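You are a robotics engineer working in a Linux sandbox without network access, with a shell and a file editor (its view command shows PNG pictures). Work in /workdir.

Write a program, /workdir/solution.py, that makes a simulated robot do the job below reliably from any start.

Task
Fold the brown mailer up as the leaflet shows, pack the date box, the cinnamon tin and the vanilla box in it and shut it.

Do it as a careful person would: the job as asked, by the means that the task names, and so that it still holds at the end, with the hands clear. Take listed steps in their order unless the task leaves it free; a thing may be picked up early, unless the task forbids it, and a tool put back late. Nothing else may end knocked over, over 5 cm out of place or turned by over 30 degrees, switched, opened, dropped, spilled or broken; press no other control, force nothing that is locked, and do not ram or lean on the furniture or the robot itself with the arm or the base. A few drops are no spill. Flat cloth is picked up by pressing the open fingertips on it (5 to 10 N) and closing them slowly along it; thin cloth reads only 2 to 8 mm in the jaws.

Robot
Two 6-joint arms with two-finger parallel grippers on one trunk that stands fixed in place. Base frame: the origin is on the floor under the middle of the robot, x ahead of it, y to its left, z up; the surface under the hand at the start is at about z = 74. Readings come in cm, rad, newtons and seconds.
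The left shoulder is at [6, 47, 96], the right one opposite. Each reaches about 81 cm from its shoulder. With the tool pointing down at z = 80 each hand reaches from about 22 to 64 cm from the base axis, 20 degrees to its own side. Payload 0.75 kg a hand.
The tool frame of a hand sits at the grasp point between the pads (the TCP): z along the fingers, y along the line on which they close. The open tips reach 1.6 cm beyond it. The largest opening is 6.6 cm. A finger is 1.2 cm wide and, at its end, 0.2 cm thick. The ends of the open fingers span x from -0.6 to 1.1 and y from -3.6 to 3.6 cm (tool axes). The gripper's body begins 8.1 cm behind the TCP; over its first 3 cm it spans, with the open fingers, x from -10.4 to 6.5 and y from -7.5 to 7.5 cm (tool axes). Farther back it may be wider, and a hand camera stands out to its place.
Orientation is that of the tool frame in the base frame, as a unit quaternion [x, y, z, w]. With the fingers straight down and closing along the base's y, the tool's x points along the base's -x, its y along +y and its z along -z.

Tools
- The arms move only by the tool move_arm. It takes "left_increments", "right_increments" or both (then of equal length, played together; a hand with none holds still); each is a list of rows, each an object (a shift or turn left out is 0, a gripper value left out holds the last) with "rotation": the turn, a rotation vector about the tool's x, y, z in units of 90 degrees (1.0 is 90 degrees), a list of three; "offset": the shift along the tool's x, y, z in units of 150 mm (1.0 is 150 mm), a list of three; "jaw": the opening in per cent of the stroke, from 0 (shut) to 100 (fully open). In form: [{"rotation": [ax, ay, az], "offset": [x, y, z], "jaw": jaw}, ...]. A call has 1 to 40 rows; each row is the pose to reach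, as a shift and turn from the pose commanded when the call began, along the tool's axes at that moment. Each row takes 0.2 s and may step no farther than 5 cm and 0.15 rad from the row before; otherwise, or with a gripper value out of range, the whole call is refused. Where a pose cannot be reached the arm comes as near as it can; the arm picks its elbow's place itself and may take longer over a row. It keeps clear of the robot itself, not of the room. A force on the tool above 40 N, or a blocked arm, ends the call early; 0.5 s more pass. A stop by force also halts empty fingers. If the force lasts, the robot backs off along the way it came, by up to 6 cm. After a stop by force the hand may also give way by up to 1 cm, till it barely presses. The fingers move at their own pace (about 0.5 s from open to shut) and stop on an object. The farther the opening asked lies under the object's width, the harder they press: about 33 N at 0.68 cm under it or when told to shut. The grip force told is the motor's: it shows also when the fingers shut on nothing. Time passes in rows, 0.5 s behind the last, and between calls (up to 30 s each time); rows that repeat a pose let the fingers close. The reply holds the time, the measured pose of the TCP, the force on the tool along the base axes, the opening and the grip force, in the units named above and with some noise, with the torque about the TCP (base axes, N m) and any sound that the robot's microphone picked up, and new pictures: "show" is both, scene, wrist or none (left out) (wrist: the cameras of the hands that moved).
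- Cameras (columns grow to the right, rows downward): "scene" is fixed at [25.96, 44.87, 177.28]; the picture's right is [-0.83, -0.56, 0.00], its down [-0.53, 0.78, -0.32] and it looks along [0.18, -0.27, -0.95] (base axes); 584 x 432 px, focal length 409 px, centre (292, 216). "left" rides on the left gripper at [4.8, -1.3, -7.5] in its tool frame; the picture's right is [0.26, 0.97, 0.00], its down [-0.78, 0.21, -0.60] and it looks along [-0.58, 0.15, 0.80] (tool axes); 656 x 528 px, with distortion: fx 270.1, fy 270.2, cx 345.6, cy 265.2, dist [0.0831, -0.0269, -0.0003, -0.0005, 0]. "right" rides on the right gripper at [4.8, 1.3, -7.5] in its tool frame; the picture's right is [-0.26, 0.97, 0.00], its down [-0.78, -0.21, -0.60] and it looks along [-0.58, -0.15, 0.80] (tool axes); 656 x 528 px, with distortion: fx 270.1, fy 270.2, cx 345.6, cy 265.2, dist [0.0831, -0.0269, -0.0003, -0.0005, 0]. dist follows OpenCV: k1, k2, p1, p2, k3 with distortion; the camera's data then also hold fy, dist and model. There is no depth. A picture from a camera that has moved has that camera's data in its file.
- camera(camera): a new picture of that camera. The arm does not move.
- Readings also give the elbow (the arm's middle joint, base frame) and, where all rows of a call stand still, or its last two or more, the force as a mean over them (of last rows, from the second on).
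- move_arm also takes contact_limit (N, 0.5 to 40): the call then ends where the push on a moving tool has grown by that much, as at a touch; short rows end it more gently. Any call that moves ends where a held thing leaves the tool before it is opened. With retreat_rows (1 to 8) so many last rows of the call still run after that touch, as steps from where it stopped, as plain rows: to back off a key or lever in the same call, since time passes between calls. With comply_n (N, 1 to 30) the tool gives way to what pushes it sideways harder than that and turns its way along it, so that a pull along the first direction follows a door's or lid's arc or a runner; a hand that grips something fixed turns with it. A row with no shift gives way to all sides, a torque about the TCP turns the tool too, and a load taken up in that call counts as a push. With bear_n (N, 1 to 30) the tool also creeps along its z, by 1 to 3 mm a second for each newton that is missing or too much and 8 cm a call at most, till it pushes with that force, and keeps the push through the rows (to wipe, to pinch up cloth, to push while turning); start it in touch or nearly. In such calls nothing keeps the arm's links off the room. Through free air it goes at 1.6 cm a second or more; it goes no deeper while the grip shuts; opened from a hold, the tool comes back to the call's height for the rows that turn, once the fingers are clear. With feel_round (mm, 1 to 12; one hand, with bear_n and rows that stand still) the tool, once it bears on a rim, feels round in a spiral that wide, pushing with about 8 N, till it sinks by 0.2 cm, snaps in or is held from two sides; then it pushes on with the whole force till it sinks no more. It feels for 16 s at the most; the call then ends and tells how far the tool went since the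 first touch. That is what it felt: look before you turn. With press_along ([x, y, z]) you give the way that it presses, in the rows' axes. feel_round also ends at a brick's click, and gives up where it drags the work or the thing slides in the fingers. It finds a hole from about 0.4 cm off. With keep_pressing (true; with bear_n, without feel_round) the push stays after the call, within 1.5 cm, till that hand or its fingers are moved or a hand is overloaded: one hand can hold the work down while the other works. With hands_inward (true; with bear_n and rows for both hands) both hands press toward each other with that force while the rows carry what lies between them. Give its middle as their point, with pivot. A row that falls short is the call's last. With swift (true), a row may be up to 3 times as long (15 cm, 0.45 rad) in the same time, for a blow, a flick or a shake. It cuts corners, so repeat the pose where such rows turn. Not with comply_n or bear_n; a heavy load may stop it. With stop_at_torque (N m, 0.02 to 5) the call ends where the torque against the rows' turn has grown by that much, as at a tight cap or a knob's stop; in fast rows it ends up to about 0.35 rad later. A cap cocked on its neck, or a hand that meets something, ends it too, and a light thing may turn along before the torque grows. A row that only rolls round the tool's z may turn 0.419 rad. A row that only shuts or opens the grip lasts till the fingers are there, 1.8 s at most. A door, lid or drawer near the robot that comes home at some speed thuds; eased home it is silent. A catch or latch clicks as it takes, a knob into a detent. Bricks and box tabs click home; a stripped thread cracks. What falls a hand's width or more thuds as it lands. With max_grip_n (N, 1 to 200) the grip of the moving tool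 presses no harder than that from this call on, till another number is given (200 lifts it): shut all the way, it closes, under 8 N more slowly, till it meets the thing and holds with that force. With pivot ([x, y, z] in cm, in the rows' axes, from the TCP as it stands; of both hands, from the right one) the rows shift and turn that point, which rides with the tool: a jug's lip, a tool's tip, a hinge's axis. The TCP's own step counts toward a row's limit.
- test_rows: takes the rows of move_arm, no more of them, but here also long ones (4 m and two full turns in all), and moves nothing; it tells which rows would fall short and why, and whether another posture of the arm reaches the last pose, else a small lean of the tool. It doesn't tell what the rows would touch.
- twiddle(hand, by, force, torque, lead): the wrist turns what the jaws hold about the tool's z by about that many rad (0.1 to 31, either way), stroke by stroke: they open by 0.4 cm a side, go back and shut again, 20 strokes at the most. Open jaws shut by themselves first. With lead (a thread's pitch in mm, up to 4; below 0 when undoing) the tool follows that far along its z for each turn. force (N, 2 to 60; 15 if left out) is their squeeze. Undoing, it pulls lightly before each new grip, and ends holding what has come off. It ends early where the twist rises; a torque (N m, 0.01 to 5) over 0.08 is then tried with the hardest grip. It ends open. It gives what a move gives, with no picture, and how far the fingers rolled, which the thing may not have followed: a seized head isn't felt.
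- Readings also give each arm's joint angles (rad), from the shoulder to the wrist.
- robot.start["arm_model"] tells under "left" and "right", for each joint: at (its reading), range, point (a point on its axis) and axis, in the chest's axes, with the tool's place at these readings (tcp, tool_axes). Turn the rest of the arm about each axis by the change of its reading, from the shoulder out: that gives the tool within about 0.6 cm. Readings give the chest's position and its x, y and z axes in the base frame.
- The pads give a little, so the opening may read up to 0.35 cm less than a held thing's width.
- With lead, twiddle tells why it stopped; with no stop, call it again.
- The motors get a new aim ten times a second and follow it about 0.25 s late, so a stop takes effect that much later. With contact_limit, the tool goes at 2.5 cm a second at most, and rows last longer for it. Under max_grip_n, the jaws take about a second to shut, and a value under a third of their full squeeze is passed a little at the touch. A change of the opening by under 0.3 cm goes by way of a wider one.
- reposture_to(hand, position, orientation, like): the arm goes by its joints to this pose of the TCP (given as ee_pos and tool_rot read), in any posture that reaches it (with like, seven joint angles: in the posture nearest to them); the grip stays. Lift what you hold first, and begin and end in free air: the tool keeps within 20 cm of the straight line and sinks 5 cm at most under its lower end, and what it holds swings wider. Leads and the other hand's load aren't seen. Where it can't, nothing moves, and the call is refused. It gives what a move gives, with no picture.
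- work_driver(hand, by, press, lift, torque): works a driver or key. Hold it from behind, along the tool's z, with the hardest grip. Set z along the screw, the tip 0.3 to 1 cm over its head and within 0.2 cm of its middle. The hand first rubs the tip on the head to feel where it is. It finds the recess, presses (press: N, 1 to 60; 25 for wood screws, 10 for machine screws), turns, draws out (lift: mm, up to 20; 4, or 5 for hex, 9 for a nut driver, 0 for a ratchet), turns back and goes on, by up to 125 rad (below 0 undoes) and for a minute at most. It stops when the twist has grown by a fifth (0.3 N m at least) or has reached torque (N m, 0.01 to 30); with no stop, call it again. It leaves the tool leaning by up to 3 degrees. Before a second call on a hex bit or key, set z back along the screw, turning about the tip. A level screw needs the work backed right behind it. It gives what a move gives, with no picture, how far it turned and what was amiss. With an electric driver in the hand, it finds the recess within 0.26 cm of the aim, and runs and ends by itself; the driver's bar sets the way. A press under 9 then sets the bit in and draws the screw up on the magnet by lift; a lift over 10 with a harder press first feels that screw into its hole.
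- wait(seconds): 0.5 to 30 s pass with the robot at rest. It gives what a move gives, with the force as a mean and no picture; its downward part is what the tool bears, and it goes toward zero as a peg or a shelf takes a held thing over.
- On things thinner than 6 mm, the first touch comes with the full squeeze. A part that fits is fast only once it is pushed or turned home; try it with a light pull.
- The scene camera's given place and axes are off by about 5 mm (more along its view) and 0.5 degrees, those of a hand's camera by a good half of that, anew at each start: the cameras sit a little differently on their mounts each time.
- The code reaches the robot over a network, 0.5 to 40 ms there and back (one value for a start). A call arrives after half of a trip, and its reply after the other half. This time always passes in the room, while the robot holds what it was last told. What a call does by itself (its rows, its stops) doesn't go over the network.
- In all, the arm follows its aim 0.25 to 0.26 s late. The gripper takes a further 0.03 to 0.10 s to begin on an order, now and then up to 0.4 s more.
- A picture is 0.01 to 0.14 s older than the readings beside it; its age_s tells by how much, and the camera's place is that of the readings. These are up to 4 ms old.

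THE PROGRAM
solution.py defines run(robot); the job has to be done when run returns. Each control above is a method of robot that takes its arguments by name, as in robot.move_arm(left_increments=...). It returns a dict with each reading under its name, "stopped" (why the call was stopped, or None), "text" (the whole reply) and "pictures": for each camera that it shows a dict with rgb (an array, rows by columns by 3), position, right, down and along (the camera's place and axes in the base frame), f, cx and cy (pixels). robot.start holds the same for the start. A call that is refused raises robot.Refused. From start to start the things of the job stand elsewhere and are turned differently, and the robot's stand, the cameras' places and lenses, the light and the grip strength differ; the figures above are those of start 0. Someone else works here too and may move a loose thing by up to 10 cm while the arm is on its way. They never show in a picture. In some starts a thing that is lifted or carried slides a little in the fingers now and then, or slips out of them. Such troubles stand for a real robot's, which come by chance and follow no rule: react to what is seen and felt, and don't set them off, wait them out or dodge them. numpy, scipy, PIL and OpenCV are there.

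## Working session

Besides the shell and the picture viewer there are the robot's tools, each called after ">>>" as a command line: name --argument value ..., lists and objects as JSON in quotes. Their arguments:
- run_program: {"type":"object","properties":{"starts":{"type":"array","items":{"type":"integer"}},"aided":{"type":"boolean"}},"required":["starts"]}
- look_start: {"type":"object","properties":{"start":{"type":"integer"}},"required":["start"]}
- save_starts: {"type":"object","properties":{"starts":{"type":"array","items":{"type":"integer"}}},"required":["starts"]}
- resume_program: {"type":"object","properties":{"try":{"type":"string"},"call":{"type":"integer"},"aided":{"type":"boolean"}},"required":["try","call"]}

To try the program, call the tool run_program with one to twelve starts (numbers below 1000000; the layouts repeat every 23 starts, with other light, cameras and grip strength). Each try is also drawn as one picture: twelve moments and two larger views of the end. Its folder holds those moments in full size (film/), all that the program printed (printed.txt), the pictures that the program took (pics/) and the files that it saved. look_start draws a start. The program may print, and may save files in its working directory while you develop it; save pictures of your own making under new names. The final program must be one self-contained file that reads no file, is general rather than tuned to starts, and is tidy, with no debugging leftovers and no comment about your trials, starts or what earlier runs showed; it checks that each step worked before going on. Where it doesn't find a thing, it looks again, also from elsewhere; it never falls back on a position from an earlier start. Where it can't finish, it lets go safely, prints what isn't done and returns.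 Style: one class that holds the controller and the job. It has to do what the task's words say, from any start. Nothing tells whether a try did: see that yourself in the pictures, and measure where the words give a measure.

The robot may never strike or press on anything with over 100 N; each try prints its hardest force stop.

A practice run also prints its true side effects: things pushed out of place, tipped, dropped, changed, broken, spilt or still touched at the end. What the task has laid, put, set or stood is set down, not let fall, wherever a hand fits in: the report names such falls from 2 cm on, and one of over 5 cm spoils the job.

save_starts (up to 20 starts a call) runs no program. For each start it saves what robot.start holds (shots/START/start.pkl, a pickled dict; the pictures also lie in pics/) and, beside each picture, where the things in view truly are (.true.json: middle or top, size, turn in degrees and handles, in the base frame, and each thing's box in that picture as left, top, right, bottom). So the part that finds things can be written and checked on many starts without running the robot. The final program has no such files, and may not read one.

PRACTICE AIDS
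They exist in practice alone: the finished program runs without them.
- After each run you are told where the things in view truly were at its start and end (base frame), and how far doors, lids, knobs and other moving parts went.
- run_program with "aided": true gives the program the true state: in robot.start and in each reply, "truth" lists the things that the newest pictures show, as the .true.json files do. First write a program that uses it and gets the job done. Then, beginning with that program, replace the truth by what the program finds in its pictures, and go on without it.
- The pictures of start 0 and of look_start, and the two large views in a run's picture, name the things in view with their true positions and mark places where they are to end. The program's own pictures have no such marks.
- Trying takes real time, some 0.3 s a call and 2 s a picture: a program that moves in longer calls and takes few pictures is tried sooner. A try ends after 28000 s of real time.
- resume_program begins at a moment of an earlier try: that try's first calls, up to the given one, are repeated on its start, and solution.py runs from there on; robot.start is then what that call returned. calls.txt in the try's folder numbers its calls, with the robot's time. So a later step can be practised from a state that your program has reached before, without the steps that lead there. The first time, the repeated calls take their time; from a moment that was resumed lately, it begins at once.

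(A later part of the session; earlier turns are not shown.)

```bash
cd /workdir; sed -n 280,385p src/p7_job.py
```

```text
    def roll_side(self, side):
        """Rolls a side's inner wall over the ears and works its tabs into their slots."""
        sign, creases = SIDE[side], [f"{side} {name}" for name in ("outer", "top", "inner")]
        if self.folds[creases[1]] + self.folds[creases[2]] < 155:
            steps = self.begin("left", self.roll_plans(side), -0.5)
            self.follow("left", steps[:6], step=1.2)
            self.follow("left", steps[6:13], step=0.8, hold=1)
        else:
            self.follow("left", self.begin("left", self.wall_plans(side), -0.5)[:1])
        upright = self.aimed("left")[:3, :3]
        inward = np.sign(upright[:, 1] @ self.box[:3, 0]) * -sign

        def straddling(height, gap, lean=0):
            frame = pose(upright, place(self.box, (10.47 * sign, -1, height)))
            return turn(self.box[:3, 1], sign * lean, frame[:3, 3]) @ frame @ shift((0, inward * gap / 2, 0) - TIP)

        self.drive({"left": [(straddling(3.4, 3), np.zeros(3), 3), (straddling(3.5, 2), np.zeros(3), 2)]}, 0.45)
        clicks = self.heard("click")
        self.move("left", straddling(3.6, 1.5), jaw=0, step=0.4, hold=3)
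        for lean, jaw in ((4, 0), (-6, 0), (-12, 0), (-17, 0), (-12, 2.2), (-2, 1.7), (-2, 0), (-14, 0)):
            clicks += self.heard("click")
            if clicks < 2:
                self.move("left", straddling(3.6, 0.9, lean), jaw=jaw, step=0.4, hold=2)
            else:
                break
        self.move("left", straddling(3.6, 0.8), jaw=0, step=0.4, hold=1)
        self.note("left", f"rolled: clicks {clicks}")
        self.assume(dict(zip(creases, (90, 80, 100))))
        self.let_go("left")
        self.observe(*creases)
        require(self.folds[creases[0]] > 80 and self.folds[creases[1]] + self.folds[creases[2]] > 165, f"the {side} wall is not locked")
        self.assume({**dict(zip(creases, (90, 80, 100))), f"{side} front ear": 90, f"{side} back ear": 90})
        self.locked.append(side)
        self.assume({wall: 90 for wall in ("front", "back") if self.fixed(wall)})

    def lock_side(self, side):
        """Makes a side wall, while the right hand holds the front wall upright."""
        if side == "right":
            self.bring_to(SECOND_SIDE)
            self.hold_front("right")
        elif "right" not in self.held:
            self.raise_front()
        for wall in ("back", "front"):
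            if self.folds[f"{side} {wall} ear"] < 75:
                self.fold_ear(side, wall)
        if self.folds[f"{side} outer"] < 25:
            self.raise_flap(side)
        self.roll_side(side)

    # -------------------------------------------------------------------------------------- the wings

    def fold_wing(self, side):
        """Creases a wing so far that it springs back to a right angle, while the other hand holds the mailer."""
        hand, wing, inward, toward = OTHER[side], f"{side} wing", 90 + 90 * SIDE[side], -SIDE[side]
        self.bring_to(SECOND_SIDE)
        self.hold_front(side)
        self.observe(wing)
        states = [{wing: angle, "lid": lid} for angle, lid in zip(np.linspace(self.folds[wing], 148, 9),
                                                                 (0, 10, 14, 14, 14, 12, 8, 4, 0))]
        facings = [((inward - 10 * toward, 65, roll), (inward + 30 * toward, 65, roll)) for roll in (0, 180, 90, -90)]
        steps = self.begin(hand, self.push_plans(wing, (14.3 * SIDE[side], 20.7), states, facings, 3.0), 0.5)
        self.follow(hand, steps, step=1.2, hold=1)
        self.robot.wait(seconds=12)
        self.follow(hand, [(frame, jaw, {wing: state[wing]}) for frame, jaw, state in steps[-2:3:-1]], step=1.5)
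        self.withdraw(hand)
        self.park(hand)
        self.assume({wing: 90, "lid": 0})
        self.observe(wing)
        require(self.folds[wing] > 78, f"the {wing} is not folded in")
        if side == "right":
            self.let_go(side)
            self.observe()

    # ------------------------------------------------------------------------------------------ packing

    def take(self, name):
        """Takes a good from where it lies, and lifts it."""
        self.find_goods()
        require(name in self.goods, f"the {name} is not to be seen")
        spot, others = self.goods[name], self.arm_points("left", self.aim["left"], STROKE)
        plan = next(self.vetted("right", self.taking_plans(name), np.vstack(others), 0.1), None)
        require(plan, f"the {name} is out of reach")
        self.move("right", jaw=plan["steps"][0][1])
        self.travel("right", plan["chain"][0])
        seen = self.fit_good(name, spot, (0.6, 0.6, 0, 0, 0, 0.08))
        require(seen is not None, f"the {name} has been moved")
        error = seen @ np.linalg.inv(spot)
        self.note("right", f"take {name} seen {(np.linalg.inv(spot) @ seen)[:2, 3]}")
        require(np.abs(place(error, place(spot, good_points(name))) - place(spot, good_points(name))).max() < 1.5, f"the {name} has been moved")
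        high, low, taking = (error @ frame for frame in plan["path"])
        self.move("right", low)
        self.move("right", taking, step=0.8, hold=1)
        self.move("right", jaw=0, hold=4)
        self.load = {"name": name, "in hand": plan["in hand"], "from": plan["chain"][0], "back": taking}
        self.note("right", "gripped")
        require(abs(self.reply["right_width"] - GOODS[name][1] + 0.1) < 0.4, f"the {name} is not in the hand")
        self.move("right", low, high, step=1.8, hold=1)

    def put_back(self):
        """Sets the good that the right hand holds down where it was taken."""
        if self.reply["right_width"] > 1:
            if self.here("right")[2, 3] > self.load["back"][2, 3] + 1 or np.linalg.norm((self.here("right") - self.load["back"])[:2, 3]) > 2:
                self.move("right", shift(max(TABLE + 13 - self.here("right")[2, 3], 0) * UP) @ self.aimed("right"), step=1.5)
                self.travel("right", self.load["from"])
            self.move("right", shift(0.2 * UP) @ self.load["back"], step=1.2, hold=1)
            self.move("right", jaw=STROKE, hold=2)
```

```bash
cd /workdir; cat src/p3_way.py src/p4_track.py
```

```text
    # ------------------------------------------------------------------------------------ keeping clear

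    def arm_points(self, hand, q, jaw):
        """The fingers, the rest of the hand and the arm's links, as balls."""
        frame, joints, _ = self.links(hand, q)
        fingers, palm = (place(frame, np.vstack([half, half * (1, -1, 1)]))
                         for half in (FINGER[0] + (0, jaw / 2, 0), np.vstack([part[0] for part in PALM])))
        links = np.vstack([np.linspace(joints[3], joints[2], 8), np.linspace(joints[2], joints[0], 8)])
        return balls(fingers), balls(palm), balls(links, ARM_RADIUS)

    def panel(self, name, state={}):
        """Where a panel of the blank's drawing is. A state may name other folds and another place of the box."""
        return state.get("box", self.box) @ panel_frames({**self.folds, **state})[name]

    def card_points(self, state={}, names=PANELS):
        """Points all over these panels of the mailer."""
        if self.box is None or not names:
            return NOTHING
        box, frames = state.get("box", self.box), panel_frames({**self.folds, **state})
        return balls(np.vstack([place(box @ frames[name], PANEL_POINTS[name]) for name in names]), CARD / 2)

    def assume(self, state):
        self.box = state.get("box", self.box)
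        self.folds = {name: state.get(name, angle) for name, angle in self.folds.items()}

    @contextlib.contextmanager
    def imagining(self, state):
        before = dict(self.folds, box=self.box)
        self.assume(state)
        try:
            yield
        finally:
            self.assume(before)

    def surroundings(self, hand):
        """All that a hand must keep off besides the mailer."""
        other = OTHER[hand]
        return np.vstack([self.clutter, *self.arm_points(other, self.aim[other], self.jaw[other])])

    def clearance(self, hand, q, jaw, things, touched=NOTHING):
        """How near (cm) the arm comes to the table, the stand and things; the fingers may meet `touched`."""
        frame = self.forward(hand, q)

        def gap(others, solids, inner):
            local = (others[:, :3] - frame[:3, 3]) @ frame[:3, :3]
            near = np.abs(local + (0, 0, 10)).max(1) < 22
            local = local[near]
            local[:, 1] = np.abs(local[:, 1]) - inner
            return min(((planes[:, :3] @ local.T + planes[:, 3:]).max(0) - others[near, 3]).min(initial=9)
                       for _, planes in solids)

        fingers, palm, links = self.arm_points(hand, q, jaw)
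        column = balls(self.shoulder[hand] - np.outer((0, 5, 10), UP), 6.0)
        everything = np.vstack([things, touched])
        parts = np.vstack([fingers, palm, links[:12]])
        stand = np.hypot(np.maximum(parts[:, 0] - STAND_FRONT, 0), np.maximum(parts[:, 2] - STAND_TOP, 0))
        tall = everything[everything[:, 2] + everything[:, 3] > links[:, 2].min() - 9]
        arm = cdist(links[:, :3], tall[:, :3]) - tall[:, 3] - ARM_RADIUS
        return min(gap(things, [FINGER], jaw / 2), gap(np.vstack([everything, column]), PALM, 0), arm.min(initial=9),
                   (stand - parts[:, 3]).min() - 0.5, palm[:, 2].min() - TABLE, links[:, 2].min() - ARM_RADIUS - TABLE,
                   fingers[:, 2].min() - TABLE + 3 * (len(touched) > 0))

    def travel(self, hand, goal):
        """Takes the arm to these joint angles by a way that is clear."""
        things, start = np.vstack([self.surroundings(hand), self.card_points()]), self.aim[hand]

        def room(q):
            gap = self.clearance(hand, q, self.jaw[hand], things)
            if hand == "right" and self.load:
                points = place(self.forward(hand, q) @ self.load["in hand"], good_points(self.load["name"]))
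                gap = min(gap, (cdist(points, things[:, :3]) - things[:, 3]).min() - 0.5, points[:, 2].min() - TABLE)
            return gap

        def clear(a, b):
            for q in np.linspace(a, b, int(np.abs(b - a).max() / 0.05) + 2):
                margins = [end + 4 * np.abs(q - at).max() for end, at in zip(ends, (start, goal))]
                if room(q) < min(2.5, *margins):
                    return False
            return True

        ends = [room(q) - 0.3 for q in (start, goal)]
        raised = [[q - (0, lift, 0, 0, 0, 0) for q in (start, goal)] for lift in (0.15, 0.3, 0.5, 0.8)]
        routes = [[]] + [route for pair in raised for route in (pair[:1], pair[1:], pair)]
        chance = np.random.default_rng(0)
        routes += [[np.clip(q + chance.normal(0, (0.25, 0.25, 0.3, 0.5, 0.5, 0.5)), LOW, HIGH) for q in raised[k % 4]]
                   for k in range(300)]
        for route in routes:
            stops = [start, *route, goal]
            if all(clear(a, b) for a, b in zip(stops, stops[1:])):
                for q in stops[1:]:
                    self.swing(hand, q)
                return
        raise RuntimeError(f"the {hand} arm has no clear way")

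    def card_gap(self, state):
        """How near (cm) the mailer comes to the stand and to the goods on their board."""
        points = self.card_points(state)[:, :3]
        stand = np.hypot(np.maximum(points[:, 0] - STAND_FRONT, 0),
                         np.maximum(np.maximum(points[:, 2] - STAND_TOP, STAND_BOTTOM - points[:, 2]), 0))
        return min(stand.min(), cKDTree(points).query(self.clutter[:, :3], distance_upper_bound=9)[0].min(initial=9))

    def vetted(self, hand, plans, things=None, margin=0.8):
        """Those plans that the arm can follow clear of everything, each with its joint angles. A plan has steps:
        a tool pose, an opening and the mailer's state. It names the panels that the fingers touch, and may say
        that it goes on from given joint angles, and which poses must be in reach later."""
        things = self.surroundings(hand) if things is None else things
        for plan in plans:
            path, jaws, states = zip(*plan["steps"])
            touch = plan.get("touch", ())
            rest = plan.get("avoid", [name for name in PANELS if name not in touch])
            if "from" in plan:
                chains = [self.track(hand, plan["from"], path, 99, 9)[1:]]
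            else:
                chains = [self.track(hand, q, path[1:], 99, 9) for q in self.postures(hand, path[0])
                          if self.leeway(q[None]) > 0.03]
            chains = [chain for chain in chains if self.leeway(chain) > 0.03
                      and self.leeway(self.track(hand, chain[-1], plan.get("later", ()), 5, 0.25)) > 0.03]
            chains.sort(key=lambda chain: 0.02 * np.abs(chain[0] - self.aim[hand]).sum() - min(self.leeway(chain), 0.3))
            for chain in chains:
                if all(self.clearance(hand, q, jaw, np.vstack([things, self.card_points(state, rest)]),
                                      self.card_points(state, touch)) > margin
                       for q, jaw, state in list(zip(chain, jaws, states))[::-1]):
                    yield dict(plan, chain=chain, path=path)
                    break

    def approach(self, hand, plans, things=None):
        """Goes to the start of the first plan that the arm can follow, and returns it."""
        for plan in self.vetted(hand, plans, things):
            self.travel(hand, plan["chain"][0])
            return plan
        raise RuntimeError(f"the {hand} hand cannot get to its work")

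    @staticmethod
    def stay_at(frame):
        return {"steps": [(frame, STROKE, {})]}

    def follow(self, hand, steps, **options):
        self.follow_all({hand: steps}, **options)

    def follow_all(self, plans, **options):
        """Takes one hand or both through steps of their plans."""
        self.drive({hand: [(frame, state.get("push", np.zeros(3)), jaw) for frame, jaw, state in steps]
                    for hand, steps in plans.items()}, **options)
        for steps in plans.values():
            self.assume(steps[-1][2])

    def bearing(self, hand, point):
        """The heading (degrees) from the shoulder to a point."""
        x, y, _ = point - self.shoulder[hand]
        return np.degrees(np.arctan2(y, x))

    def park(self, hand):
        """Takes the hand aside, out of the scene camera's view of the work."""
        self.approach(hand, [self.stay_at(tool((32, -60 * SIDE[hand], TABLE + 26), -25 * SIDE[hand], 5))])

    # ------------------------------------------------------------------------------------ calibration

    def viewpoints(self, hand, target, roll, tilt, height):
        """Tool poses from which the hand's camera looks at a point on the table, or as near it as it can."""
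        axis = np.array([-0.58, -0.15 * SIDE[hand], 0.8])
        home = unit((self.shoulder[hand] - target) * (1, 1, 0))
        for back in (0, 5, 10, 15, 20, -6, -12):
            for swerve in (0, 25, -25):
                frame = tool(target + back * home + height * UP, self.bearing(hand, target) + swerve, tilt, roll)
                eye, sight = place(frame, (4.8, 0, -7.5)), frame[:3, :3] @ axis
                seen = eye + sight * (eye[2] - TABLE) / max(-sight[2], 0.6)
                yield self.stay_at(shift((target + back * home - seen) * (1, 1, 0)) @ frame)

    def calibrate(self):
        """Learns where hands and cameras truly are from pictures of the flat blank."""
        stations = ((0, 0, 16, 4), (75, 20, 12, 8), (0, 25, 12, 14), (-75, 35, 10, 0), (-70, 0, 16, 12),
                    (0, -15, 12, -3), (90, 45, 12, 2))
        for hand in HANDS:
            self.move(hand, jaw=STROKE)
            self.park(hand)
        sightings, fingers = [self.find_blank()], []
        for hand in HANDS:
            views = []
            for roll, tilt, height, v in stations:
                try:
                    self.approach(hand, self.viewpoints(hand, place(self.box, (0, v, 0)), roll, tilt, height))
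                except RuntimeError:
                    continue
                views.append(self.look(hand))
                yaw = footing(self.box)[2]
                frame = self.search_blank(views[-1], self.box[:2, 3], 8, yaw + np.radians(np.arange(-12, 13, 2)))
                match = self.fit_blank(views[-1], frame, np.array([1, 1, 1, 0.05, 0.05, 0.05]))[1]
                if len(match[0]) > 60:
                    sightings.append((views[-1], match))
            require(len(views) > 2, f"the {hand} hand cannot get over the blank")
            fingers.append((views[0], self.match_fingers(views)))
            self.park(hand)
        before = self.box
        sightings.append(self.find_blank())
        require(np.abs(place(self.box, PANEL_POINTS["lid"]) - place(before, PANEL_POINTS["lid"])).max() < 0.5, "the blank has been moved")
        require(self.adjust(sightings, fingers) < 1.2, "the cameras do not agree")
        self.find_goods()


    # ------------------------------------------------------------------------------ following the folding

    @staticmethod
    def colours(view):
        """Hue (higher for card than for wood), warmth and brightness of a picture."""
        red, green, blue = np.moveaxis(view["log"], -1, 0)
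        return 0.7 * (green - blue) - (red - green), red - blue, green

    def learn_tints(self, view):
        """Notes the colours of the flat blank and of the table around it."""
        points, normals = self.blank_edges()
        card, wood = (np.median([sample(image, project(view, place(self.box, points + out * normals)))
                                 for image in self.colours(view)], axis=1) for out in (-1.2, 1.5))
        self.tints = (*card, max(card[0] - wood[0], 0.04))

    def cues(self, view):
        """Two images of double size: how much each pixel is like card, and like an edge. Both are 0 on the arms."""
        (hue, warmth, light), (card_hue, card_warmth, card_light, contrast) = self.colours(view), self.tints
        grey = (warmth < card_warmth - 0.22) & (light < card_light) | (light < card_light - 1.5)
        free = 1 - cv2.dilate(grey.astype(np.float32), cv2.getStructuringElement(cv2.MORPH_ELLIPSE, (5, 5)))
        card = np.minimum.reduce([1.2 + 2 * (hue - card_hue) / contrast, 3 - np.abs(warmth - card_warmth - 0.1) / 0.12,
                                  3 - (hue - card_hue) / 0.05])
        shade = np.log(cv2.GaussianBlur(view["rgb"].astype(np.float32).mean(2), (0, 0), 0.5) + 4)
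        steepness = np.log(np.hypot(*np.gradient(shade)) + 0.015)
        edge = cv2.GaussianBlur(steepness, (0, 0), 0.8) - cv2.GaussianBlur(steepness, (0, 0), 3.0)
        return [cv2.resize(image * free, None, fx=2, fy=2) for image in (np.clip(card, -1, 1), edge)]

    @staticmethod
    def drawing(view, box, folds):
        """The mailer in a picture of double size, with 1 on its faces and 2 on its edges, and where that part lies."""
        frames = panel_frames(folds)
        shapes = [place(box @ frames[name], corners) for name, corners in PANEL_CORNERS.items()]
        shapes.sort(key=lambda shape: shape[:, 2].min() + shape[:, 2].max())
        pixels = 2 * project(view, np.vstack(shapes)) + 0.5
        size = 2 * np.array(view["rgb"].shape[1::-1])
        low, high = np.clip(pixels.min(0) - 3, 0, size - 1).astype(int), np.clip(pixels.max(0) + 4, 1, size).astype(int)
        canvas = np.zeros((high - low)[::-1], np.uint8)
        for outline in np.split(np.int32(16 * (pixels - low) + 0.5), np.cumsum([len(shape) for shape in shapes])[:-1]):
            cv2.fillConvexPoly(canvas, outline, 1, shift=4)
            cv2.polylines(canvas, [outline], True, 2, 2, shift=4)
        return canvas, np.s_[low[1]:high[1], low[0]:high[0]]

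    def likeness(self, view, cues, box, folds):
        canvas, part = self.drawing(view, box, folds)
        return 0.25 * cues[0][part][canvas > 0].sum() + cues[1][part][canvas == 2].sum()

    def fit_mailer(self, view, creases=(), aloft=False):
        """The mailer's state as a view has it. The named creases may stand at any angle, and a loose back wall may
        have given a little. A mailer that no hand holds may have been moved; one that is aloft may be tilted."""
        cues = self.cues(view)
        names = [name for name in PANELS if name in creases or name == "back" and not (self.lies_flat(name) or self.fixed(name))]
        start = self.box if aloft else on_table(*footing(self.box))
        if not self.held:
            changes = itertools.product(range(-12, 13, 3), range(-12, 13, 3), np.radians(range(-24, 25, 12)))
            start = max((on_table(*footing(start) + change) for change in changes),
                        key=lambda box: self.likeness(view, (cues[0], cues[1] / 4), box, self.folds))
        usual = np.array([0, 0, 0, 0, 0] + [self.folds[name] for name in names])
        spread = np.array([1, 1, 4, 8 * aloft, 4 * aloft] + [6 if name in creases else 2 for name in names])

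        def state(values):
            box = shift((*values[:2], 0)) @ start @ turn(UP, values[2]) @ nudge(np.r_[0, 0, 0, np.radians(values[3:5]), 0])
            box = shift((TABLE - place(box, PANEL_CORNERS["floor"] * (1, 1, 0))[:, 2].min()) * UP) @ box
            return box, {**self.folds, **dict(zip(names, values[5:]))}

        def corners(values):
            box, frames = state(values)[0], panel_frames(state(values)[1])
            return project(view, np.vstack([place(box @ frames[name], PANEL_CORNERS[name]) for name in PANELS])).ravel()

        def best_of(trials, blur):
            blurred = cues[0], edges[blur]
            return max(trials, key=lambda trial: self.likeness(view, blurred, *state(trial))
                       - 12 * np.log1p(((trial - usual) / (spread + 1e-9)) ** 2).sum())

        rounds = ((5, 6), (3, 3), (1.5, 1.5), (0.7, 0.7), (0.1, 0.3))
        edges = {blur: cv2.GaussianBlur(cues[1], (0, 0), blur) * (1 + blur / 3) for blur, _ in rounds}
        values, units = usual, np.diag(spread)[spread > 0]
        for blur, step in rounds:
            for name in creases if 0.5 < blur < 5 else ():
                chosen = np.arange(len(usual)) == 5 + names.index(name)
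                angles = np.arange(*crease_range(name), 3.0)
                values = best_of([values, *(np.where(chosen, angle, values) for angle in angles)], blur)
            effects = np.array([corners(values + 0.01 * way) - corners(values) for way in units]) / 0.01
            evened = np.linalg.inv(effects @ effects.T + 8 * np.eye(len(units)))
            for mix in np.vstack([np.eye(len(units)), evened / np.diag(evened)[:, None]]):
                stride = min(step / np.abs(mix @ effects).max(), 1) * mix @ units
                values = best_of(values + np.outer((0, 1, -1, 2, -2), stride), blur)
        box, folds = state(values)
        canvas, part = self.drawing(view, box, folds)
        require((cues[0][part][canvas > 0] > 0).mean() > 0.3, "the mailer is not to be seen")
        return dict(folds, box=box)

    def fixed(self, name):
        """Whether locked walls hold a crease."""
        if name in ("floor", "front", "back"):
            return name == "floor" or len(self.locked) == 2
        return name.split()[0] in self.locked and not name.endswith("wing")

    def observe(self, *creases, aloft=False):
        """Looks how the mailer stands. A pinched ear is hidden, but it lies between the pads."""
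        self.assume(self.fit_mailer(self.look("scene"), creases, aloft))
        if self.held.get("left") == EAR:
            across, _, normal = self.panel(EAR)[:3, :3].T @ self.here("left")[:3, 1]
            self.folds[EAR] += np.degrees(np.arctan(across / normal))

    # ---------------------------------------------------------------------------------------- the goods

    @staticmethod
    def patches(view, image, height, low=(15, -58), high=(67, 45), cell=0.15):
        """The outlines (x, y) of the patches where an image is positive, laid on a plane at this height."""
        x, y = np.meshgrid(*(np.arange(a, b, cell) for a, b in zip(low, high)))
        mask = np.uint8(sample(image, project(view, np.stack([x, y, np.full_like(x, height)], -1))) > 0)
        mask = cv2.morphologyEx(mask, cv2.MORPH_CLOSE, np.ones((3, 3)))
        mask = cv2.morphologyEx(mask, cv2.MORPH_OPEN, np.ones((2, 2)))
        return [np.float32(outline[:, 0] * cell + low) for outline in cv2.findContours(mask, cv2.RETR_EXTERNAL, cv2.CHAIN_APPROX_NONE)[0]]

    @staticmethod
    def good_colour(view, name):
        """An image that is positive where a view has a good's colour: orange, red or purple."""
        red, green, blue = np.moveaxis(view["log"], -1, 0)
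        redness, yellowness, lit = red - green, green - blue, view["log"].max(2) - np.percentile(red, 95)
        return np.minimum.reduce({
            "date box": [redness - 0.28 - np.maximum(np.abs(redness - yellowness) - 0.15, 0), lit + 0.9],
            "cinnamon tin": [redness - 0.1 - 1.5 * np.abs(yellowness - 0.03), lit + 1.6],
            "vanilla box": [redness + 0.05, -yellowness - 0.1, lit + 2.0]}[name])

    def find_good(self, view, name, foot):
        """The pose of a good that stands at this height and is wholly in view, or None."""
        colour, (length, width, height) = self.good_colour(view, name), GOODS[name]
        for least in (0, 0.05, 0.1, 0.16):
            for outline in sorted(self.patches(view, colour - least, foot + height / 2), key=cv2.contourArea)[:-9:-1]:
                middle, sides, angle = cv2.minAreaRect(outline)
                if (-0.8 < max(sides) - length < 2 and -0.6 < min(sides) - width < 2
                        and cv2.contourArea(cv2.convexHull(outline)) > 0.85 * np.prod(sides)):
                    return shift((foot - TABLE) * UP) @ on_table(*middle, np.radians(angle + 90 * (sides[1] > sides[0])))
        return None

    def fit_good(self, name, frame, spread):
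        """Refines a good's pose, by about these shifts and turns, in a picture from the right hand.
        Returns it, or None if the good isn't there."""
        view = self.look("right")
        mask = np.uint8(self.good_colour(view, name) > 0.12)
        outlines = cv2.findContours(cv2.morphologyEx(mask, cv2.MORPH_OPEN, np.ones((3, 3))), cv2.RETR_EXTERNAL, cv2.CHAIN_APPROX_SIMPLE)[0]
        cue = np.where(view["rgb"].max(2) < 45, 0, -1).astype(np.float32)
        for outline in outlines:
            if cv2.contourArea(outline) > 150:
                cv2.fillConvexPoly(cue, cv2.convexHull(outline), 1)

        def covered(trial):
            outline = cv2.convexHull(np.int32(project(view, place(trial, good_points(name))) / 2))
            return cue[::2, ::2][cv2.fillConvexPoly(np.zeros_like(mask[::2, ::2]), outline, 1) > 0]

        ways = np.diag(spread)[np.array(spread) > 0]
        ways = [*ways, *(a + sign * b for a, b in itertools.combinations(ways, 2) for sign in (1, -1))]
        for step, way in itertools.product((1, 0.5, 0.5, 0.25, 0.12), ways):
            frame = max((frame @ nudge(k * step * way) for k in (0, 1, -1)), key=lambda trial: covered(trial).sum())
        seen = covered(frame)
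        return frame if (seen > 0).sum() > max(3 * (seen < 0).sum(), 200) else None

    def find_goods(self):
        """Finds the white board and the goods that are still to be packed, on it or beside it."""
        view = self.look("scene")
        _, warmth, light = self.colours(view)
        white = np.minimum(self.tints[1] - 0.15 - warmth, light - self.tints[2] + 0.15)
        patches = self.patches(view, white, TABLE + BOARD)
        require(patches, "the goods' board is not to be seen")
        board = cv2.boxPoints(cv2.minAreaRect(max(patches, key=cv2.contourArea)))
        self.goods = {}
        for name, foot in itertools.product(GOODS, (TABLE + BOARD, TABLE)):
            spot = None if name in self.packed or name in self.goods else self.find_good(view, name, foot)
            if spot is not None and (cv2.pointPolygonTest(board, tuple(spot[:2, 3]), False) > 0) == (foot > TABLE):
                self.goods[name] = spot
        rim = np.vstack([np.c_[board, np.zeros(4)], along_edges([*board, board[0]], 2)[0]])
        points = [np.linspace(rim, rim.mean(0), 6).reshape(-1, 3) + (TABLE + BOARD) * UP, rim + (TABLE + 0.15) * UP]
        points += [place(spot, good_points(name)) for name, spot in self.goods.items()]
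        self.clutter = balls(np.vstack(points))
```

```bash
cd /workdir; cat src/p5_fold.py src/p6_work.py
```

```text
    # ---------------------------------------------------------------------------------------- holding down

    def felt(self, hand):
        return np.array(self.reply[f"{hand}_wrist_force"])

    def bear(self, hand, force):
        """Presses down until the tool feels this force."""
        for _ in range(12):
            missing = force - self.felt(hand)[2]
            if abs(missing) < 1 + force / 10:
                return
            self.move(hand, push=self.push[hand] - np.clip(0.6 * missing, -10, 6) * UP, hold=1)

    def touch_down(self, hand, plan, force):
        """Lowers the fingertips along a plan's first steps on to what lies there, and presses on it."""
        self.move(hand, jaw=STROKE)
        self.travel(hand, plan["chain"][0])
        self.confirm()
        self.move(hand, plan["path"][1])
        self.move(hand, shift(0.05 * UP) @ plan["path"][2], step=0.5, hold=1)
        self.bear(hand, force)

    def give_way(self, hand, tip=TIP):
        """Takes the place where a fingertip has got to as the aim."""
        gap = place(self.here(hand), tip) - place(self.aimed(hand), tip)
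        self.steer(hand, self.track(hand, self.aim[hand], [shift(gap) @ self.aimed(hand)])[-1], False)

    def lift_off(self, hand):
        """Takes the pressing fingertips off."""
        self.move(hand)
        self.move(hand, shift(6 * UP) @ self.aimed(hand))

    def lies_flat(self, name):
        return name is None or abs(self.folds[name]) < 12 and self.lies_flat(PANELS[name][0])

    def press_plans(self, hand, spots, tilts=(0, 9, 18, 27, 36, 45)):
        """Ways to set the open fingertips on spots (u, v) of panels that lie flat, the most upright first."""
        for tilt, spot, swerve, roll in itertools.product(tilts, spots, (0, 20, -20, 40, -40), (0, 180)):
            point = place(self.box, (*spot, CARD))
            heading, corner = self.bearing(hand, point) + swerve, TIP + (0.5 - roll / 180, 0, 0)
            yield {"steps": [(tool(point + height * UP, heading, tilt, roll, corner), STROKE, {}) for height in (6, 1, 0)],
                   "touch": [name for name in PANELS if self.lies_flat(name)]}

    def drag_plans(self, states):
        """Ways to slide the mailer through states with the left fingertips pressed on it. It turns the better the
        longer their way is."""
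        spots = [spot for name, spot in PRESS_SPOTS.items() if self.lies_flat(name)]
        spots.sort(key=lambda spot: -np.linalg.norm((states[-1]["box"] - self.box) @ (*spot, 0, 1)))
        for spot in spots:
            for plan in self.press_plans("left", [spot], (36, 27, 45, 18, 9)):
                grip = np.linalg.inv(self.box) @ plan["steps"][-1][0]
                yield dict(plan, steps=plan["steps"] + [(state["box"] @ grip, STROKE, state) for state in states])

    def swept(self, hand, plan):
        """All the room that a hand and the mailer take up during a plan."""
        parts = [part for q, (_, jaw, _) in zip(plan["chain"], plan["steps"]) for part in self.arm_points(hand, q, jaw)]
        return np.vstack(parts + [self.card_points(state, self.moved_by(state)) for _, _, state in plan["steps"]])

    @staticmethod
    def moved_by(state):
        """The panels that move with these creases."""
        names = []
        for name, (parent, *_) in PANELS.items():
            if name in state or parent in names:
                names.append(name)
        return names

    # ---------------------------------------------------------------------------------------- ploughing

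    def plough_plans(self, name, contacts):
        """Ways to lift a flat panel by pushing the rear fingertip against its edge: friction carries it.
        A contact is a point of the edge and the heading of the push, both on the blank."""
        for (u, v, heading), tilt, roll in itertools.product(contacts, (15, 5), (90, -90)):
            tip, along = TIP - (0, np.sign(roll) * STROKE / 2, 0), about_z(np.radians(heading))[:, 0]
            facing = self.box @ tool((0, 0, 0), heading, tilt, roll)
            states = [{name: angle} for angle in (0, 0, 0, *range(0, 43, 7))]
            points = [place(self.box, (u, v, height) - 0.7 * along) for height in (4.5, 0.9, 0.05)]
            points += [place(self.panel(name, state), (u, v, 0.1)) for state in states[3:]]
            yield {"steps": [(pose(facing[:3, :3], point) @ shift(-tip), STROKE, state)
                             for point, state in zip(points, states)],
                   "touch": [name], "tip": tip, "spots": list(self.spots_along((u, v), along[:2])),
                   "ways": [self.panel(name, state)[:3, :3] @ along for state in states[3:]]}

    def spots_along(self, start, way):
        """Spots well inside flat panels on a line over the blank, the farthest first."""
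        flat = [np.float32(PANELS[name][3]) for name in PANELS if self.lies_flat(name)]
        for distance in range(48, 17, -3):
            spot = start + distance * way
            if all(any(cv2.pointPolygonTest(shape, tuple(spot + gap), True) > -0.4 for shape in flat)
                   for gap in ((0, 0), (3, 0), (0, 3), (-3, 0), (0, -3))):
                yield spot

    def plough(self, hand, plan, force):
        """Follows a plough plan while the other hand holds the blank. Returns the angle that the panel will keep."""
        path, tip, ways = plan["path"], plan["tip"], plan["ways"]
        self.touch_down(hand, plan, 4)
        down, angle = self.push[hand][2] + 2, 0.0
        for _ in range(8):
            self.give_way(hand, tip)
            self.move(hand, push=7 * ways[0] + down * UP, hold=1)
            if (place(self.here(hand), tip) - place(path[3], tip)) @ ways[0] > 1.8:
                self.move(hand, shift(-2 * ways[0] + UP / 2) @ path[2], step=1.5)
                return RAISED_EAR
            if -self.felt(hand) @ ways[0] > max(self.felt(hand)[2], 0) + 3.5:
                break
            down += np.clip(0.5 * (self.felt(hand)[2] - 2), -1.5, 5)
        push = force
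        self.move(hand, push=push * ways[0] + (down + 1) * UP, hold=1)
        self.give_way(hand, tip)
        offset = shift(place(self.aimed(hand), tip) - place(path[3], tip))
        for waypoint, way in zip(path[4:], ways[1:]):
            push = min(push + 0.6 * (force + self.felt(hand) @ way), force + 8)
            self.move(hand, offset @ waypoint, push=push * way, step=0.3)
            if -self.felt(hand) @ way < 6:
                break
            angle = np.degrees(np.arcsin(np.clip((place(self.here(hand), tip)[2] - TABLE) / 5.75, 0, 1))) - 19
        else:
            self.move(hand, push=(0, 0, 0), step=1.0)
        self.move(hand, shift(-2.5 * ways[0] + UP) @ self.aimed(hand), step=1.5)
        return angle

    # ------------------------------------------------------------------------------ scooping and pinching

    @staticmethod
    def pinch_pose(point, heading, roll):
        """The tool's pose on the blank's drawing when it pinches the card with its fingertips at a point."""
        return tool((*point, CARD / 2), heading, 90, roll)

    def scoop_steps(self, name, pinch, depth, state):
        """Slips the lower finger under a panel's raised edge and lifts the panel till it lies along the finger."""
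        under = self.panel(name, state) @ shift((STROKE - CARD) / 2 * UP) @ pinch
        tip = TIP - (0, np.sign(under[2, 1]) * STROKE / 2, 0)
        edge = place(self.panel(name) @ pinch, TIP - (0, 0, depth))
        edge[2] = max(edge[2] - 1.45, TABLE + 0.45)
        inward = unit(under[:3, 2] * (1, 1, 0))
        points = [edge - 3.5 * inward + 5 * UP, edge - 1.8 * inward, edge + 0.9 * inward]
        return [(pose(under[:3, :3], point) @ shift(-tip), STROKE, {}) for point in points] + [(under, STROKE, state)]

    def held_steps(self, name, pinch, states):
        return [(self.panel(name, state) @ pinch, 0, state) for state in states]

    def ear_plans(self, then=()):
        """Ways to scoop up the left back ear and to pinch it, and then to take it through states."""
        for angle, entry, skew in itertools.product((45, 55), (10, 0, -15, -30), (33, 27)):
            first = self.pinch_pose((-15.75, 10.2 + entry / 25) + 2.9 * about_z(np.radians(-entry))[:2, 0], -entry, -90)
            pinch = self.pinch_pose((-12.6, 11.1), -skew, -90)
            steps = self.scoop_steps(EAR, first, 2.9, {EAR: angle}) + self.scoop_steps(EAR, pinch, 2.9, {EAR: angle})[-1:]
            yield {"steps": steps + self.held_steps(EAR, pinch, [{EAR: angle}]), "touch": [EAR, "back"],
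                   "later": [self.panel(EAR, state) @ pinch for state in then]}

    def scoop_plan(self, then=()):
        with self.imagining({EAR: max(self.folds[EAR], 17 * self.lies_flat("back"))}):
            return next(self.vetted("left", self.ear_plans(then), self.clutter, 0.6), None)

    def plan_ear(self, scooping):
        """Plans for holding the blank down and for lifting its left back ear, to go with a plan for scooping it."""
        contacts = [(-15.75, 11.7, -heading) for heading in (18, 26, 34, 42)] + [(-14.6, 12.4, -58), (-15.75, 9.2, 0)]
        scoop = self.swept("left", scooping)
        with self.imagining({EAR: 0, "back": 0}):
            for plough in self.vetted("left", self.plough_plans(EAR, contacts), self.clutter):
                room = np.vstack([self.clutter, scoop, self.swept("left", plough)])
                for holding in self.vetted("right", self.press_plans("right", plough["spots"]), room, 1.2):
                    return holding, plough
        return None

    # ------------------------------------------------------------------------------ pinching and pushing

    def pinch_plans(self, name, spots, headings, then=(), opening=5.0, rolls=(90, -90)):
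        """Ways to take a panel that stands free between the fingers, and then to take it through states."""
        for heading, spot, roll in itertools.product(headings, spots, rolls):
            pinch = self.pinch_pose(spot, heading, roll)
            there = self.panel(name) @ pinch
            steps = [(there @ shift((0, 0, -back)), opening, {}) for back in (7, 3.5, 0)]
            yield {"steps": steps + self.held_steps(name, pinch, [{}, *then]), "touch": self.neighbours(name)}

    def neighbours(self, name):
        """A panel and those that go on from it in its plane."""
        return [name] + [other for other, (parent, *_) in PANELS.items() if parent == name and abs(self.folds[other]) < 30
                         or other == PANELS[name][0] and abs(self.folds[name]) < 30]

    def holding_steps(self, hand, name, states):
        """The steps that take the panel which a hand holds through states."""
        return self.held_steps(name, np.linalg.inv(self.panel(name)) @ self.aimed(hand), states)

    def against(self, name, state, frame, jaw, face=-1):
        """The tool's pose, shifted till the fingers just touch a panel's outer face (or, with 1, its inner one)."""
        panel, half = self.panel(name, state), FINE_FINGER[0] + (0, jaw / 2, 0)
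        points = place(np.linalg.inv(panel) @ frame, np.vstack([half, half * (1, -1, 1)]))
        gap = (face * (points[over_panel(name, points), 2] - CARD / 2)).min(initial=9) - CARD / 2
        return shift(-face * gap * panel[:3, 2]) @ frame

    def push_plans(self, name, spots, states, facings, force, off=1.5, also=(), jaw=0):
        """Ways to take a panel through states with the fingertips on its outer face, on one spot or on one for each
        state. Facings are the tool's heading, tilt and roll in the mailer's frame, evenly spread over the states."""
        states = [dict(state, push=force * (k > 0) * self.panel(name, state)[:3, 2]) for k, state in enumerate(states)]
        spots = np.broadcast_to(spots, (len(states), 2))
        for course in facings:
            course = [np.interp(np.linspace(0, 1, len(states)), np.linspace(0, 1, len(part)), part) for part in zip(*course)]
            frames = [pose((self.box @ tool((0, 0, 0), *facing))[:3, :3], place(self.panel(name, state), (*spot, 0)))
                      for state, spot, *facing in zip(states, spots, *course)]
            steps = [(self.against(name, state, frame @ shift(-TIP), jaw), jaw, state) for frame, state in zip(frames, states)]
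            near = shift(-off * self.panel(name, states[0])[:3, 2]) @ steps[0][0]
            yield {"steps": [(near @ shift((0, 0, -5)), jaw, {}), (near, jaw, {})] + steps, "touch": [name, *also]}

    def ear_push_plans(self, side, wall, last_angle):
        ear, sign = f"{side} {wall} ear", 1 if wall == "back" else -1
        inward, toward = 90 + 90 * SIDE[side], -SIDE[side] * sign
        facings = [((inward + toward * first, tilt, roll), (inward + toward * last, tilt, roll))
                   for first, last, tilt, rolls in [(-10, 30, 50, (180, 90)) if sign > 0 else (-10, 15, 35, (90, -90))]
                   for roll in rolls]
        states = [{ear: angle} for angle in np.linspace(self.folds[ear], last_angle, 9)]
        return self.push_plans(ear, (14.6 * SIDE[side], 10.2 * sign), states, facings, 2.0)

    def roll_plans(self, side):
        """Ways to stand a side's outer wall up, to roll its inner wall over and to squeeze the two together."""
        sign, (outer, top, inner) = SIDE[side], (f"{side} {name}" for name in ("outer", "top", "inner"))
        rolled = (self.folds[top] + self.folds[inner]) / 2
        states = [{outer: angle} for angle in np.linspace(self.folds[outer], 90, 5)]
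        states += [{outer: 90, top: angle, inner: angle} for angle in np.linspace(rolled, 90, 10)[1:]]
        for v, skew, roll in itertools.product((-1, -2, 0), (0, 12, 24), (90, -90)):
            steps = []
            for state in states:
                wall = self.panel(outer, state)
                spot = place(self.panel(inner, state), (22.8 * sign, v, 0))
                across = place(np.linalg.inv(wall), spot)[2]
                roll_angle = state.get(top, 0)
                jaw = min(STROKE * (state[outer] - self.folds[outer]) / (90 - self.folds[outer]),
                          across + np.interp(roll_angle, (45, 55, 80), (9, 1.5, 0)))
                facing = wall @ self.pinch_pose((0, 0), 90 + sign * (90 - skew), roll)
                lead = TIP + (0, np.sign(facing[:3, 1] @ wall[:3, 2]) * jaw / 2, 0)
                frame = pose(facing[:3, :3], spot) @ shift(-lead)
                if roll_angle < 30:
                    frame = self.against(inner, state, frame, jaw)
                steps.append((frame, jaw, dict(state, push=2.5 * (roll_angle < 70) * self.panel(inner, state)[:3, 2])))
            near = shift(-1.5 * self.panel(inner)[:3, 2]) @ steps[0][0]
            yield {"steps": [(near @ shift((0, 0, -5)), 0, {}), (near, 0, {})] + steps,
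                   "touch": [outer, top, inner, f"{side} front ear", f"{side} back ear"]}

    def flap_plans(self, side):
        """Ways to scoop up a side's flap and to raise it."""
        sign, outer, inner = SIDE[side], f"{side} outer", f"{side} inner"
        for angle, entry, roll in itertools.product((45, 55), (0, 15, -15), (90, -90)):
            pinch = self.pinch_pose((22.5 * sign, -2.5), 90 + 90 * sign + entry, roll)
            under = shift((STROKE - CARD) / 2 * UP) @ pinch
            steps = self.scoop_steps(inner, pinch, 3.0, {outer: angle})[:3]
            tip = TIP - (0, np.sign(steps[0][0][2, 1]) * STROKE / 2, 0)
            for raised in np.arange(5, 86, 10):
                frame = self.panel(inner, {outer: max(raised, angle)}) @ under
                spot = place(self.panel(inner, {outer: raised}), (sign * np.interp(raised, (0, angle), (24.3, 22.5)), -2.5, 0))
                steps.append((pose(frame[:3, :3], spot) @ shift(-tip), STROKE, {outer: raised}))
            yield {"steps": steps, "touch": [outer, f"{side} top", inner]}

    @staticmethod
    def creased(angle):
        """The back wall folded forward, with its ears bent out of the side walls' way."""
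        ears = np.interp(angle, (100, 150), (0, -55))
        return {"back": angle, "left back ear": ears, "right back ear": ears}

    def ramp_plans(self):
        """Ways to hold the right fingers where the right back ear comes down on them and is bent back."""
        ear, last = "right back ear", self.creased(CREASE)
        for tilt, heading, roll in itertools.product((60, 55, 64), (180, 165, 195), (180, 0)):
            facing = self.box @ tool((0, 0, 0), heading, tilt, roll)
            frame = pose(facing[:3, :3], place(self.panel(ear, last), (13.3, 10.4, CARD))) @ shift(-TIP)
            frame = self.against(ear, last, frame, 0, 1)
            steps = [(frame, 0, self.creased(angle)) for angle in np.linspace(90, CREASE, 12)]
            yield {"steps": [(frame @ shift((0, 0, -6)), 0, {})] + steps, "touch": [ear, "right outer"]}

    def wall_plans(self, side):
        """Ways to take a side's double wall between the fingers, from above."""
        for roll, tilt in itertools.product((180, 0) if side == "right" else (180,), (0, 8, -8, 16)):
            grip = self.box @ tool((9.98 * SIDE[side], -1, 3.6), 90, tilt, roll)
            yield {"steps": [(grip @ shift((0, 0, -back)), jaw, {}) for back, jaw in ((8.5, 4), (4.5, 4), (0, 4), (0, 0))],
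                   "touch": [f"{side} {name}" for name in SIDE_PANELS if name != "wing"]}

    def berths(self, name):
        """Where a good's foot may be set down in the mailer. The hand fits in only with its fingers closing along
        the mailer, so the wide goods lie across; the long one lies along on top, and is leaned to get it there."""
        length, width, _ = GOODS[name]
        height = CARD + sum(GOODS[other][2] for other in self.packed)
        if length < 11:
            spots = [shift((0, 0.3 + part * (11.2 - length), height)) @ turn(UP, 90) for part in (0, -0.2, -0.45, 0.2)]
        else:
            spots = [shift((u, v, height)) @ turn((1, 0, 0), 20, (0, -width / 2, 0)) for u in (0, 0.5, -0.5) for v in (0, -0.5, 0.5)]
        return [self.box @ spot @ turn(UP, flip) for spot in spots for flip in (0, 180)]

    def setting_plans(self, name, in_hand):
        """Ways to set a good down in the mailer, given its pose in the tool's frame."""
        for berth in self.berths(name):
            setting = berth @ np.linalg.inv(in_hand)
            over = shift((TABLE + 10 - berth[2, 3]) * UP) @ setting
            way = shift(-7 * self.box[:3, 1]) @ over, over, shift(UP) @ setting, setting
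            yield {"steps": [(frame, GOODS[name][1] + 0.6, {}) for frame in way]}

    def taking_plans(self, name):
        """Ways to take a good from where it lies, in a grip with which it can be set down in the mailer."""
        length, width, _ = GOODS[name]
        for tilt, ahead in ((25, 0.9), (25, 0), (30, 0.9), (20, 0)) if length < 11 else ((0, 0), (12, 0), (24, 0)):
            grip = tool((ahead, 0, 0.55), 0, tilt, 180)
            if next(self.vetted("right", self.setting_plans(name, np.linalg.inv(grip)), margin=0.1), None):
                for flip in (0, 180):
                    taking = self.goods[name] @ turn(UP, flip) @ grip
                    yield {"steps": [(shift(rise * UP) @ taking, min(width + 2.4, STROKE), {}) for rise in (8.5, 2.5, 0)],
                           "in hand": np.linalg.inv(grip)}

    def closing_states(self):
        """The flap is bent in first; then the lid comes down, with the flap just behind the front wall."""
        states = [{"lid": lid, "flap": flap} for lid, flap in np.linspace((self.folds["lid"], self.folds["flap"]), (7, 106), 5)]
        states += [{"lid": angle, "flap": np.interp(angle, (7, 50, 56, 66), (106, 112, 112, 108))}
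                   for angle in (*np.linspace(7, 50, 7)[1:], 55, 60, 66)]
        return states + [{"lid": angle, "flap": 180 - angle} for angle in (74, 82, 90)]

    def lid_plans(self):
        """Ways to push the lid shut."""
        facings = [((heading, 70, roll), (heading, 20, roll)) for heading in (-90, -80, -100) for roll in (180, 0)]
        return self.push_plans("lid", (0, 22.5), self.closing_states()[4:], facings, 2.0, 2.5, also=["flap"], jaw=5)

    def tuck_plans(self):
        """Ways to bend the flap down with a level finger laid over its edge, to keep it bent with the fingertip and to
        guide it down behind the front wall."""
        states = self.closing_states()[:14]
        slopes = np.radians([min(state["lid"] + state["flap"], 100) for state in states])
        spots = np.c_[np.zeros(14), 32.2 - 2.1 * np.sin(slopes) + 0.8 * np.cos(slopes) - np.r_[np.zeros(12), 0.5, 1.1]]
        tilts = np.array([88, 88, 88, 88, 88, 84, 80, 76] + [72] * 6)
        for heading, roll, less in itertools.product((85, 70), (0, 180), (0, 8)):
            facings = np.c_[np.full(14, heading), tilts - less, np.full(14, roll)]
            yield from self.push_plans("flap", spots, states, [facings], 2.0)
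```

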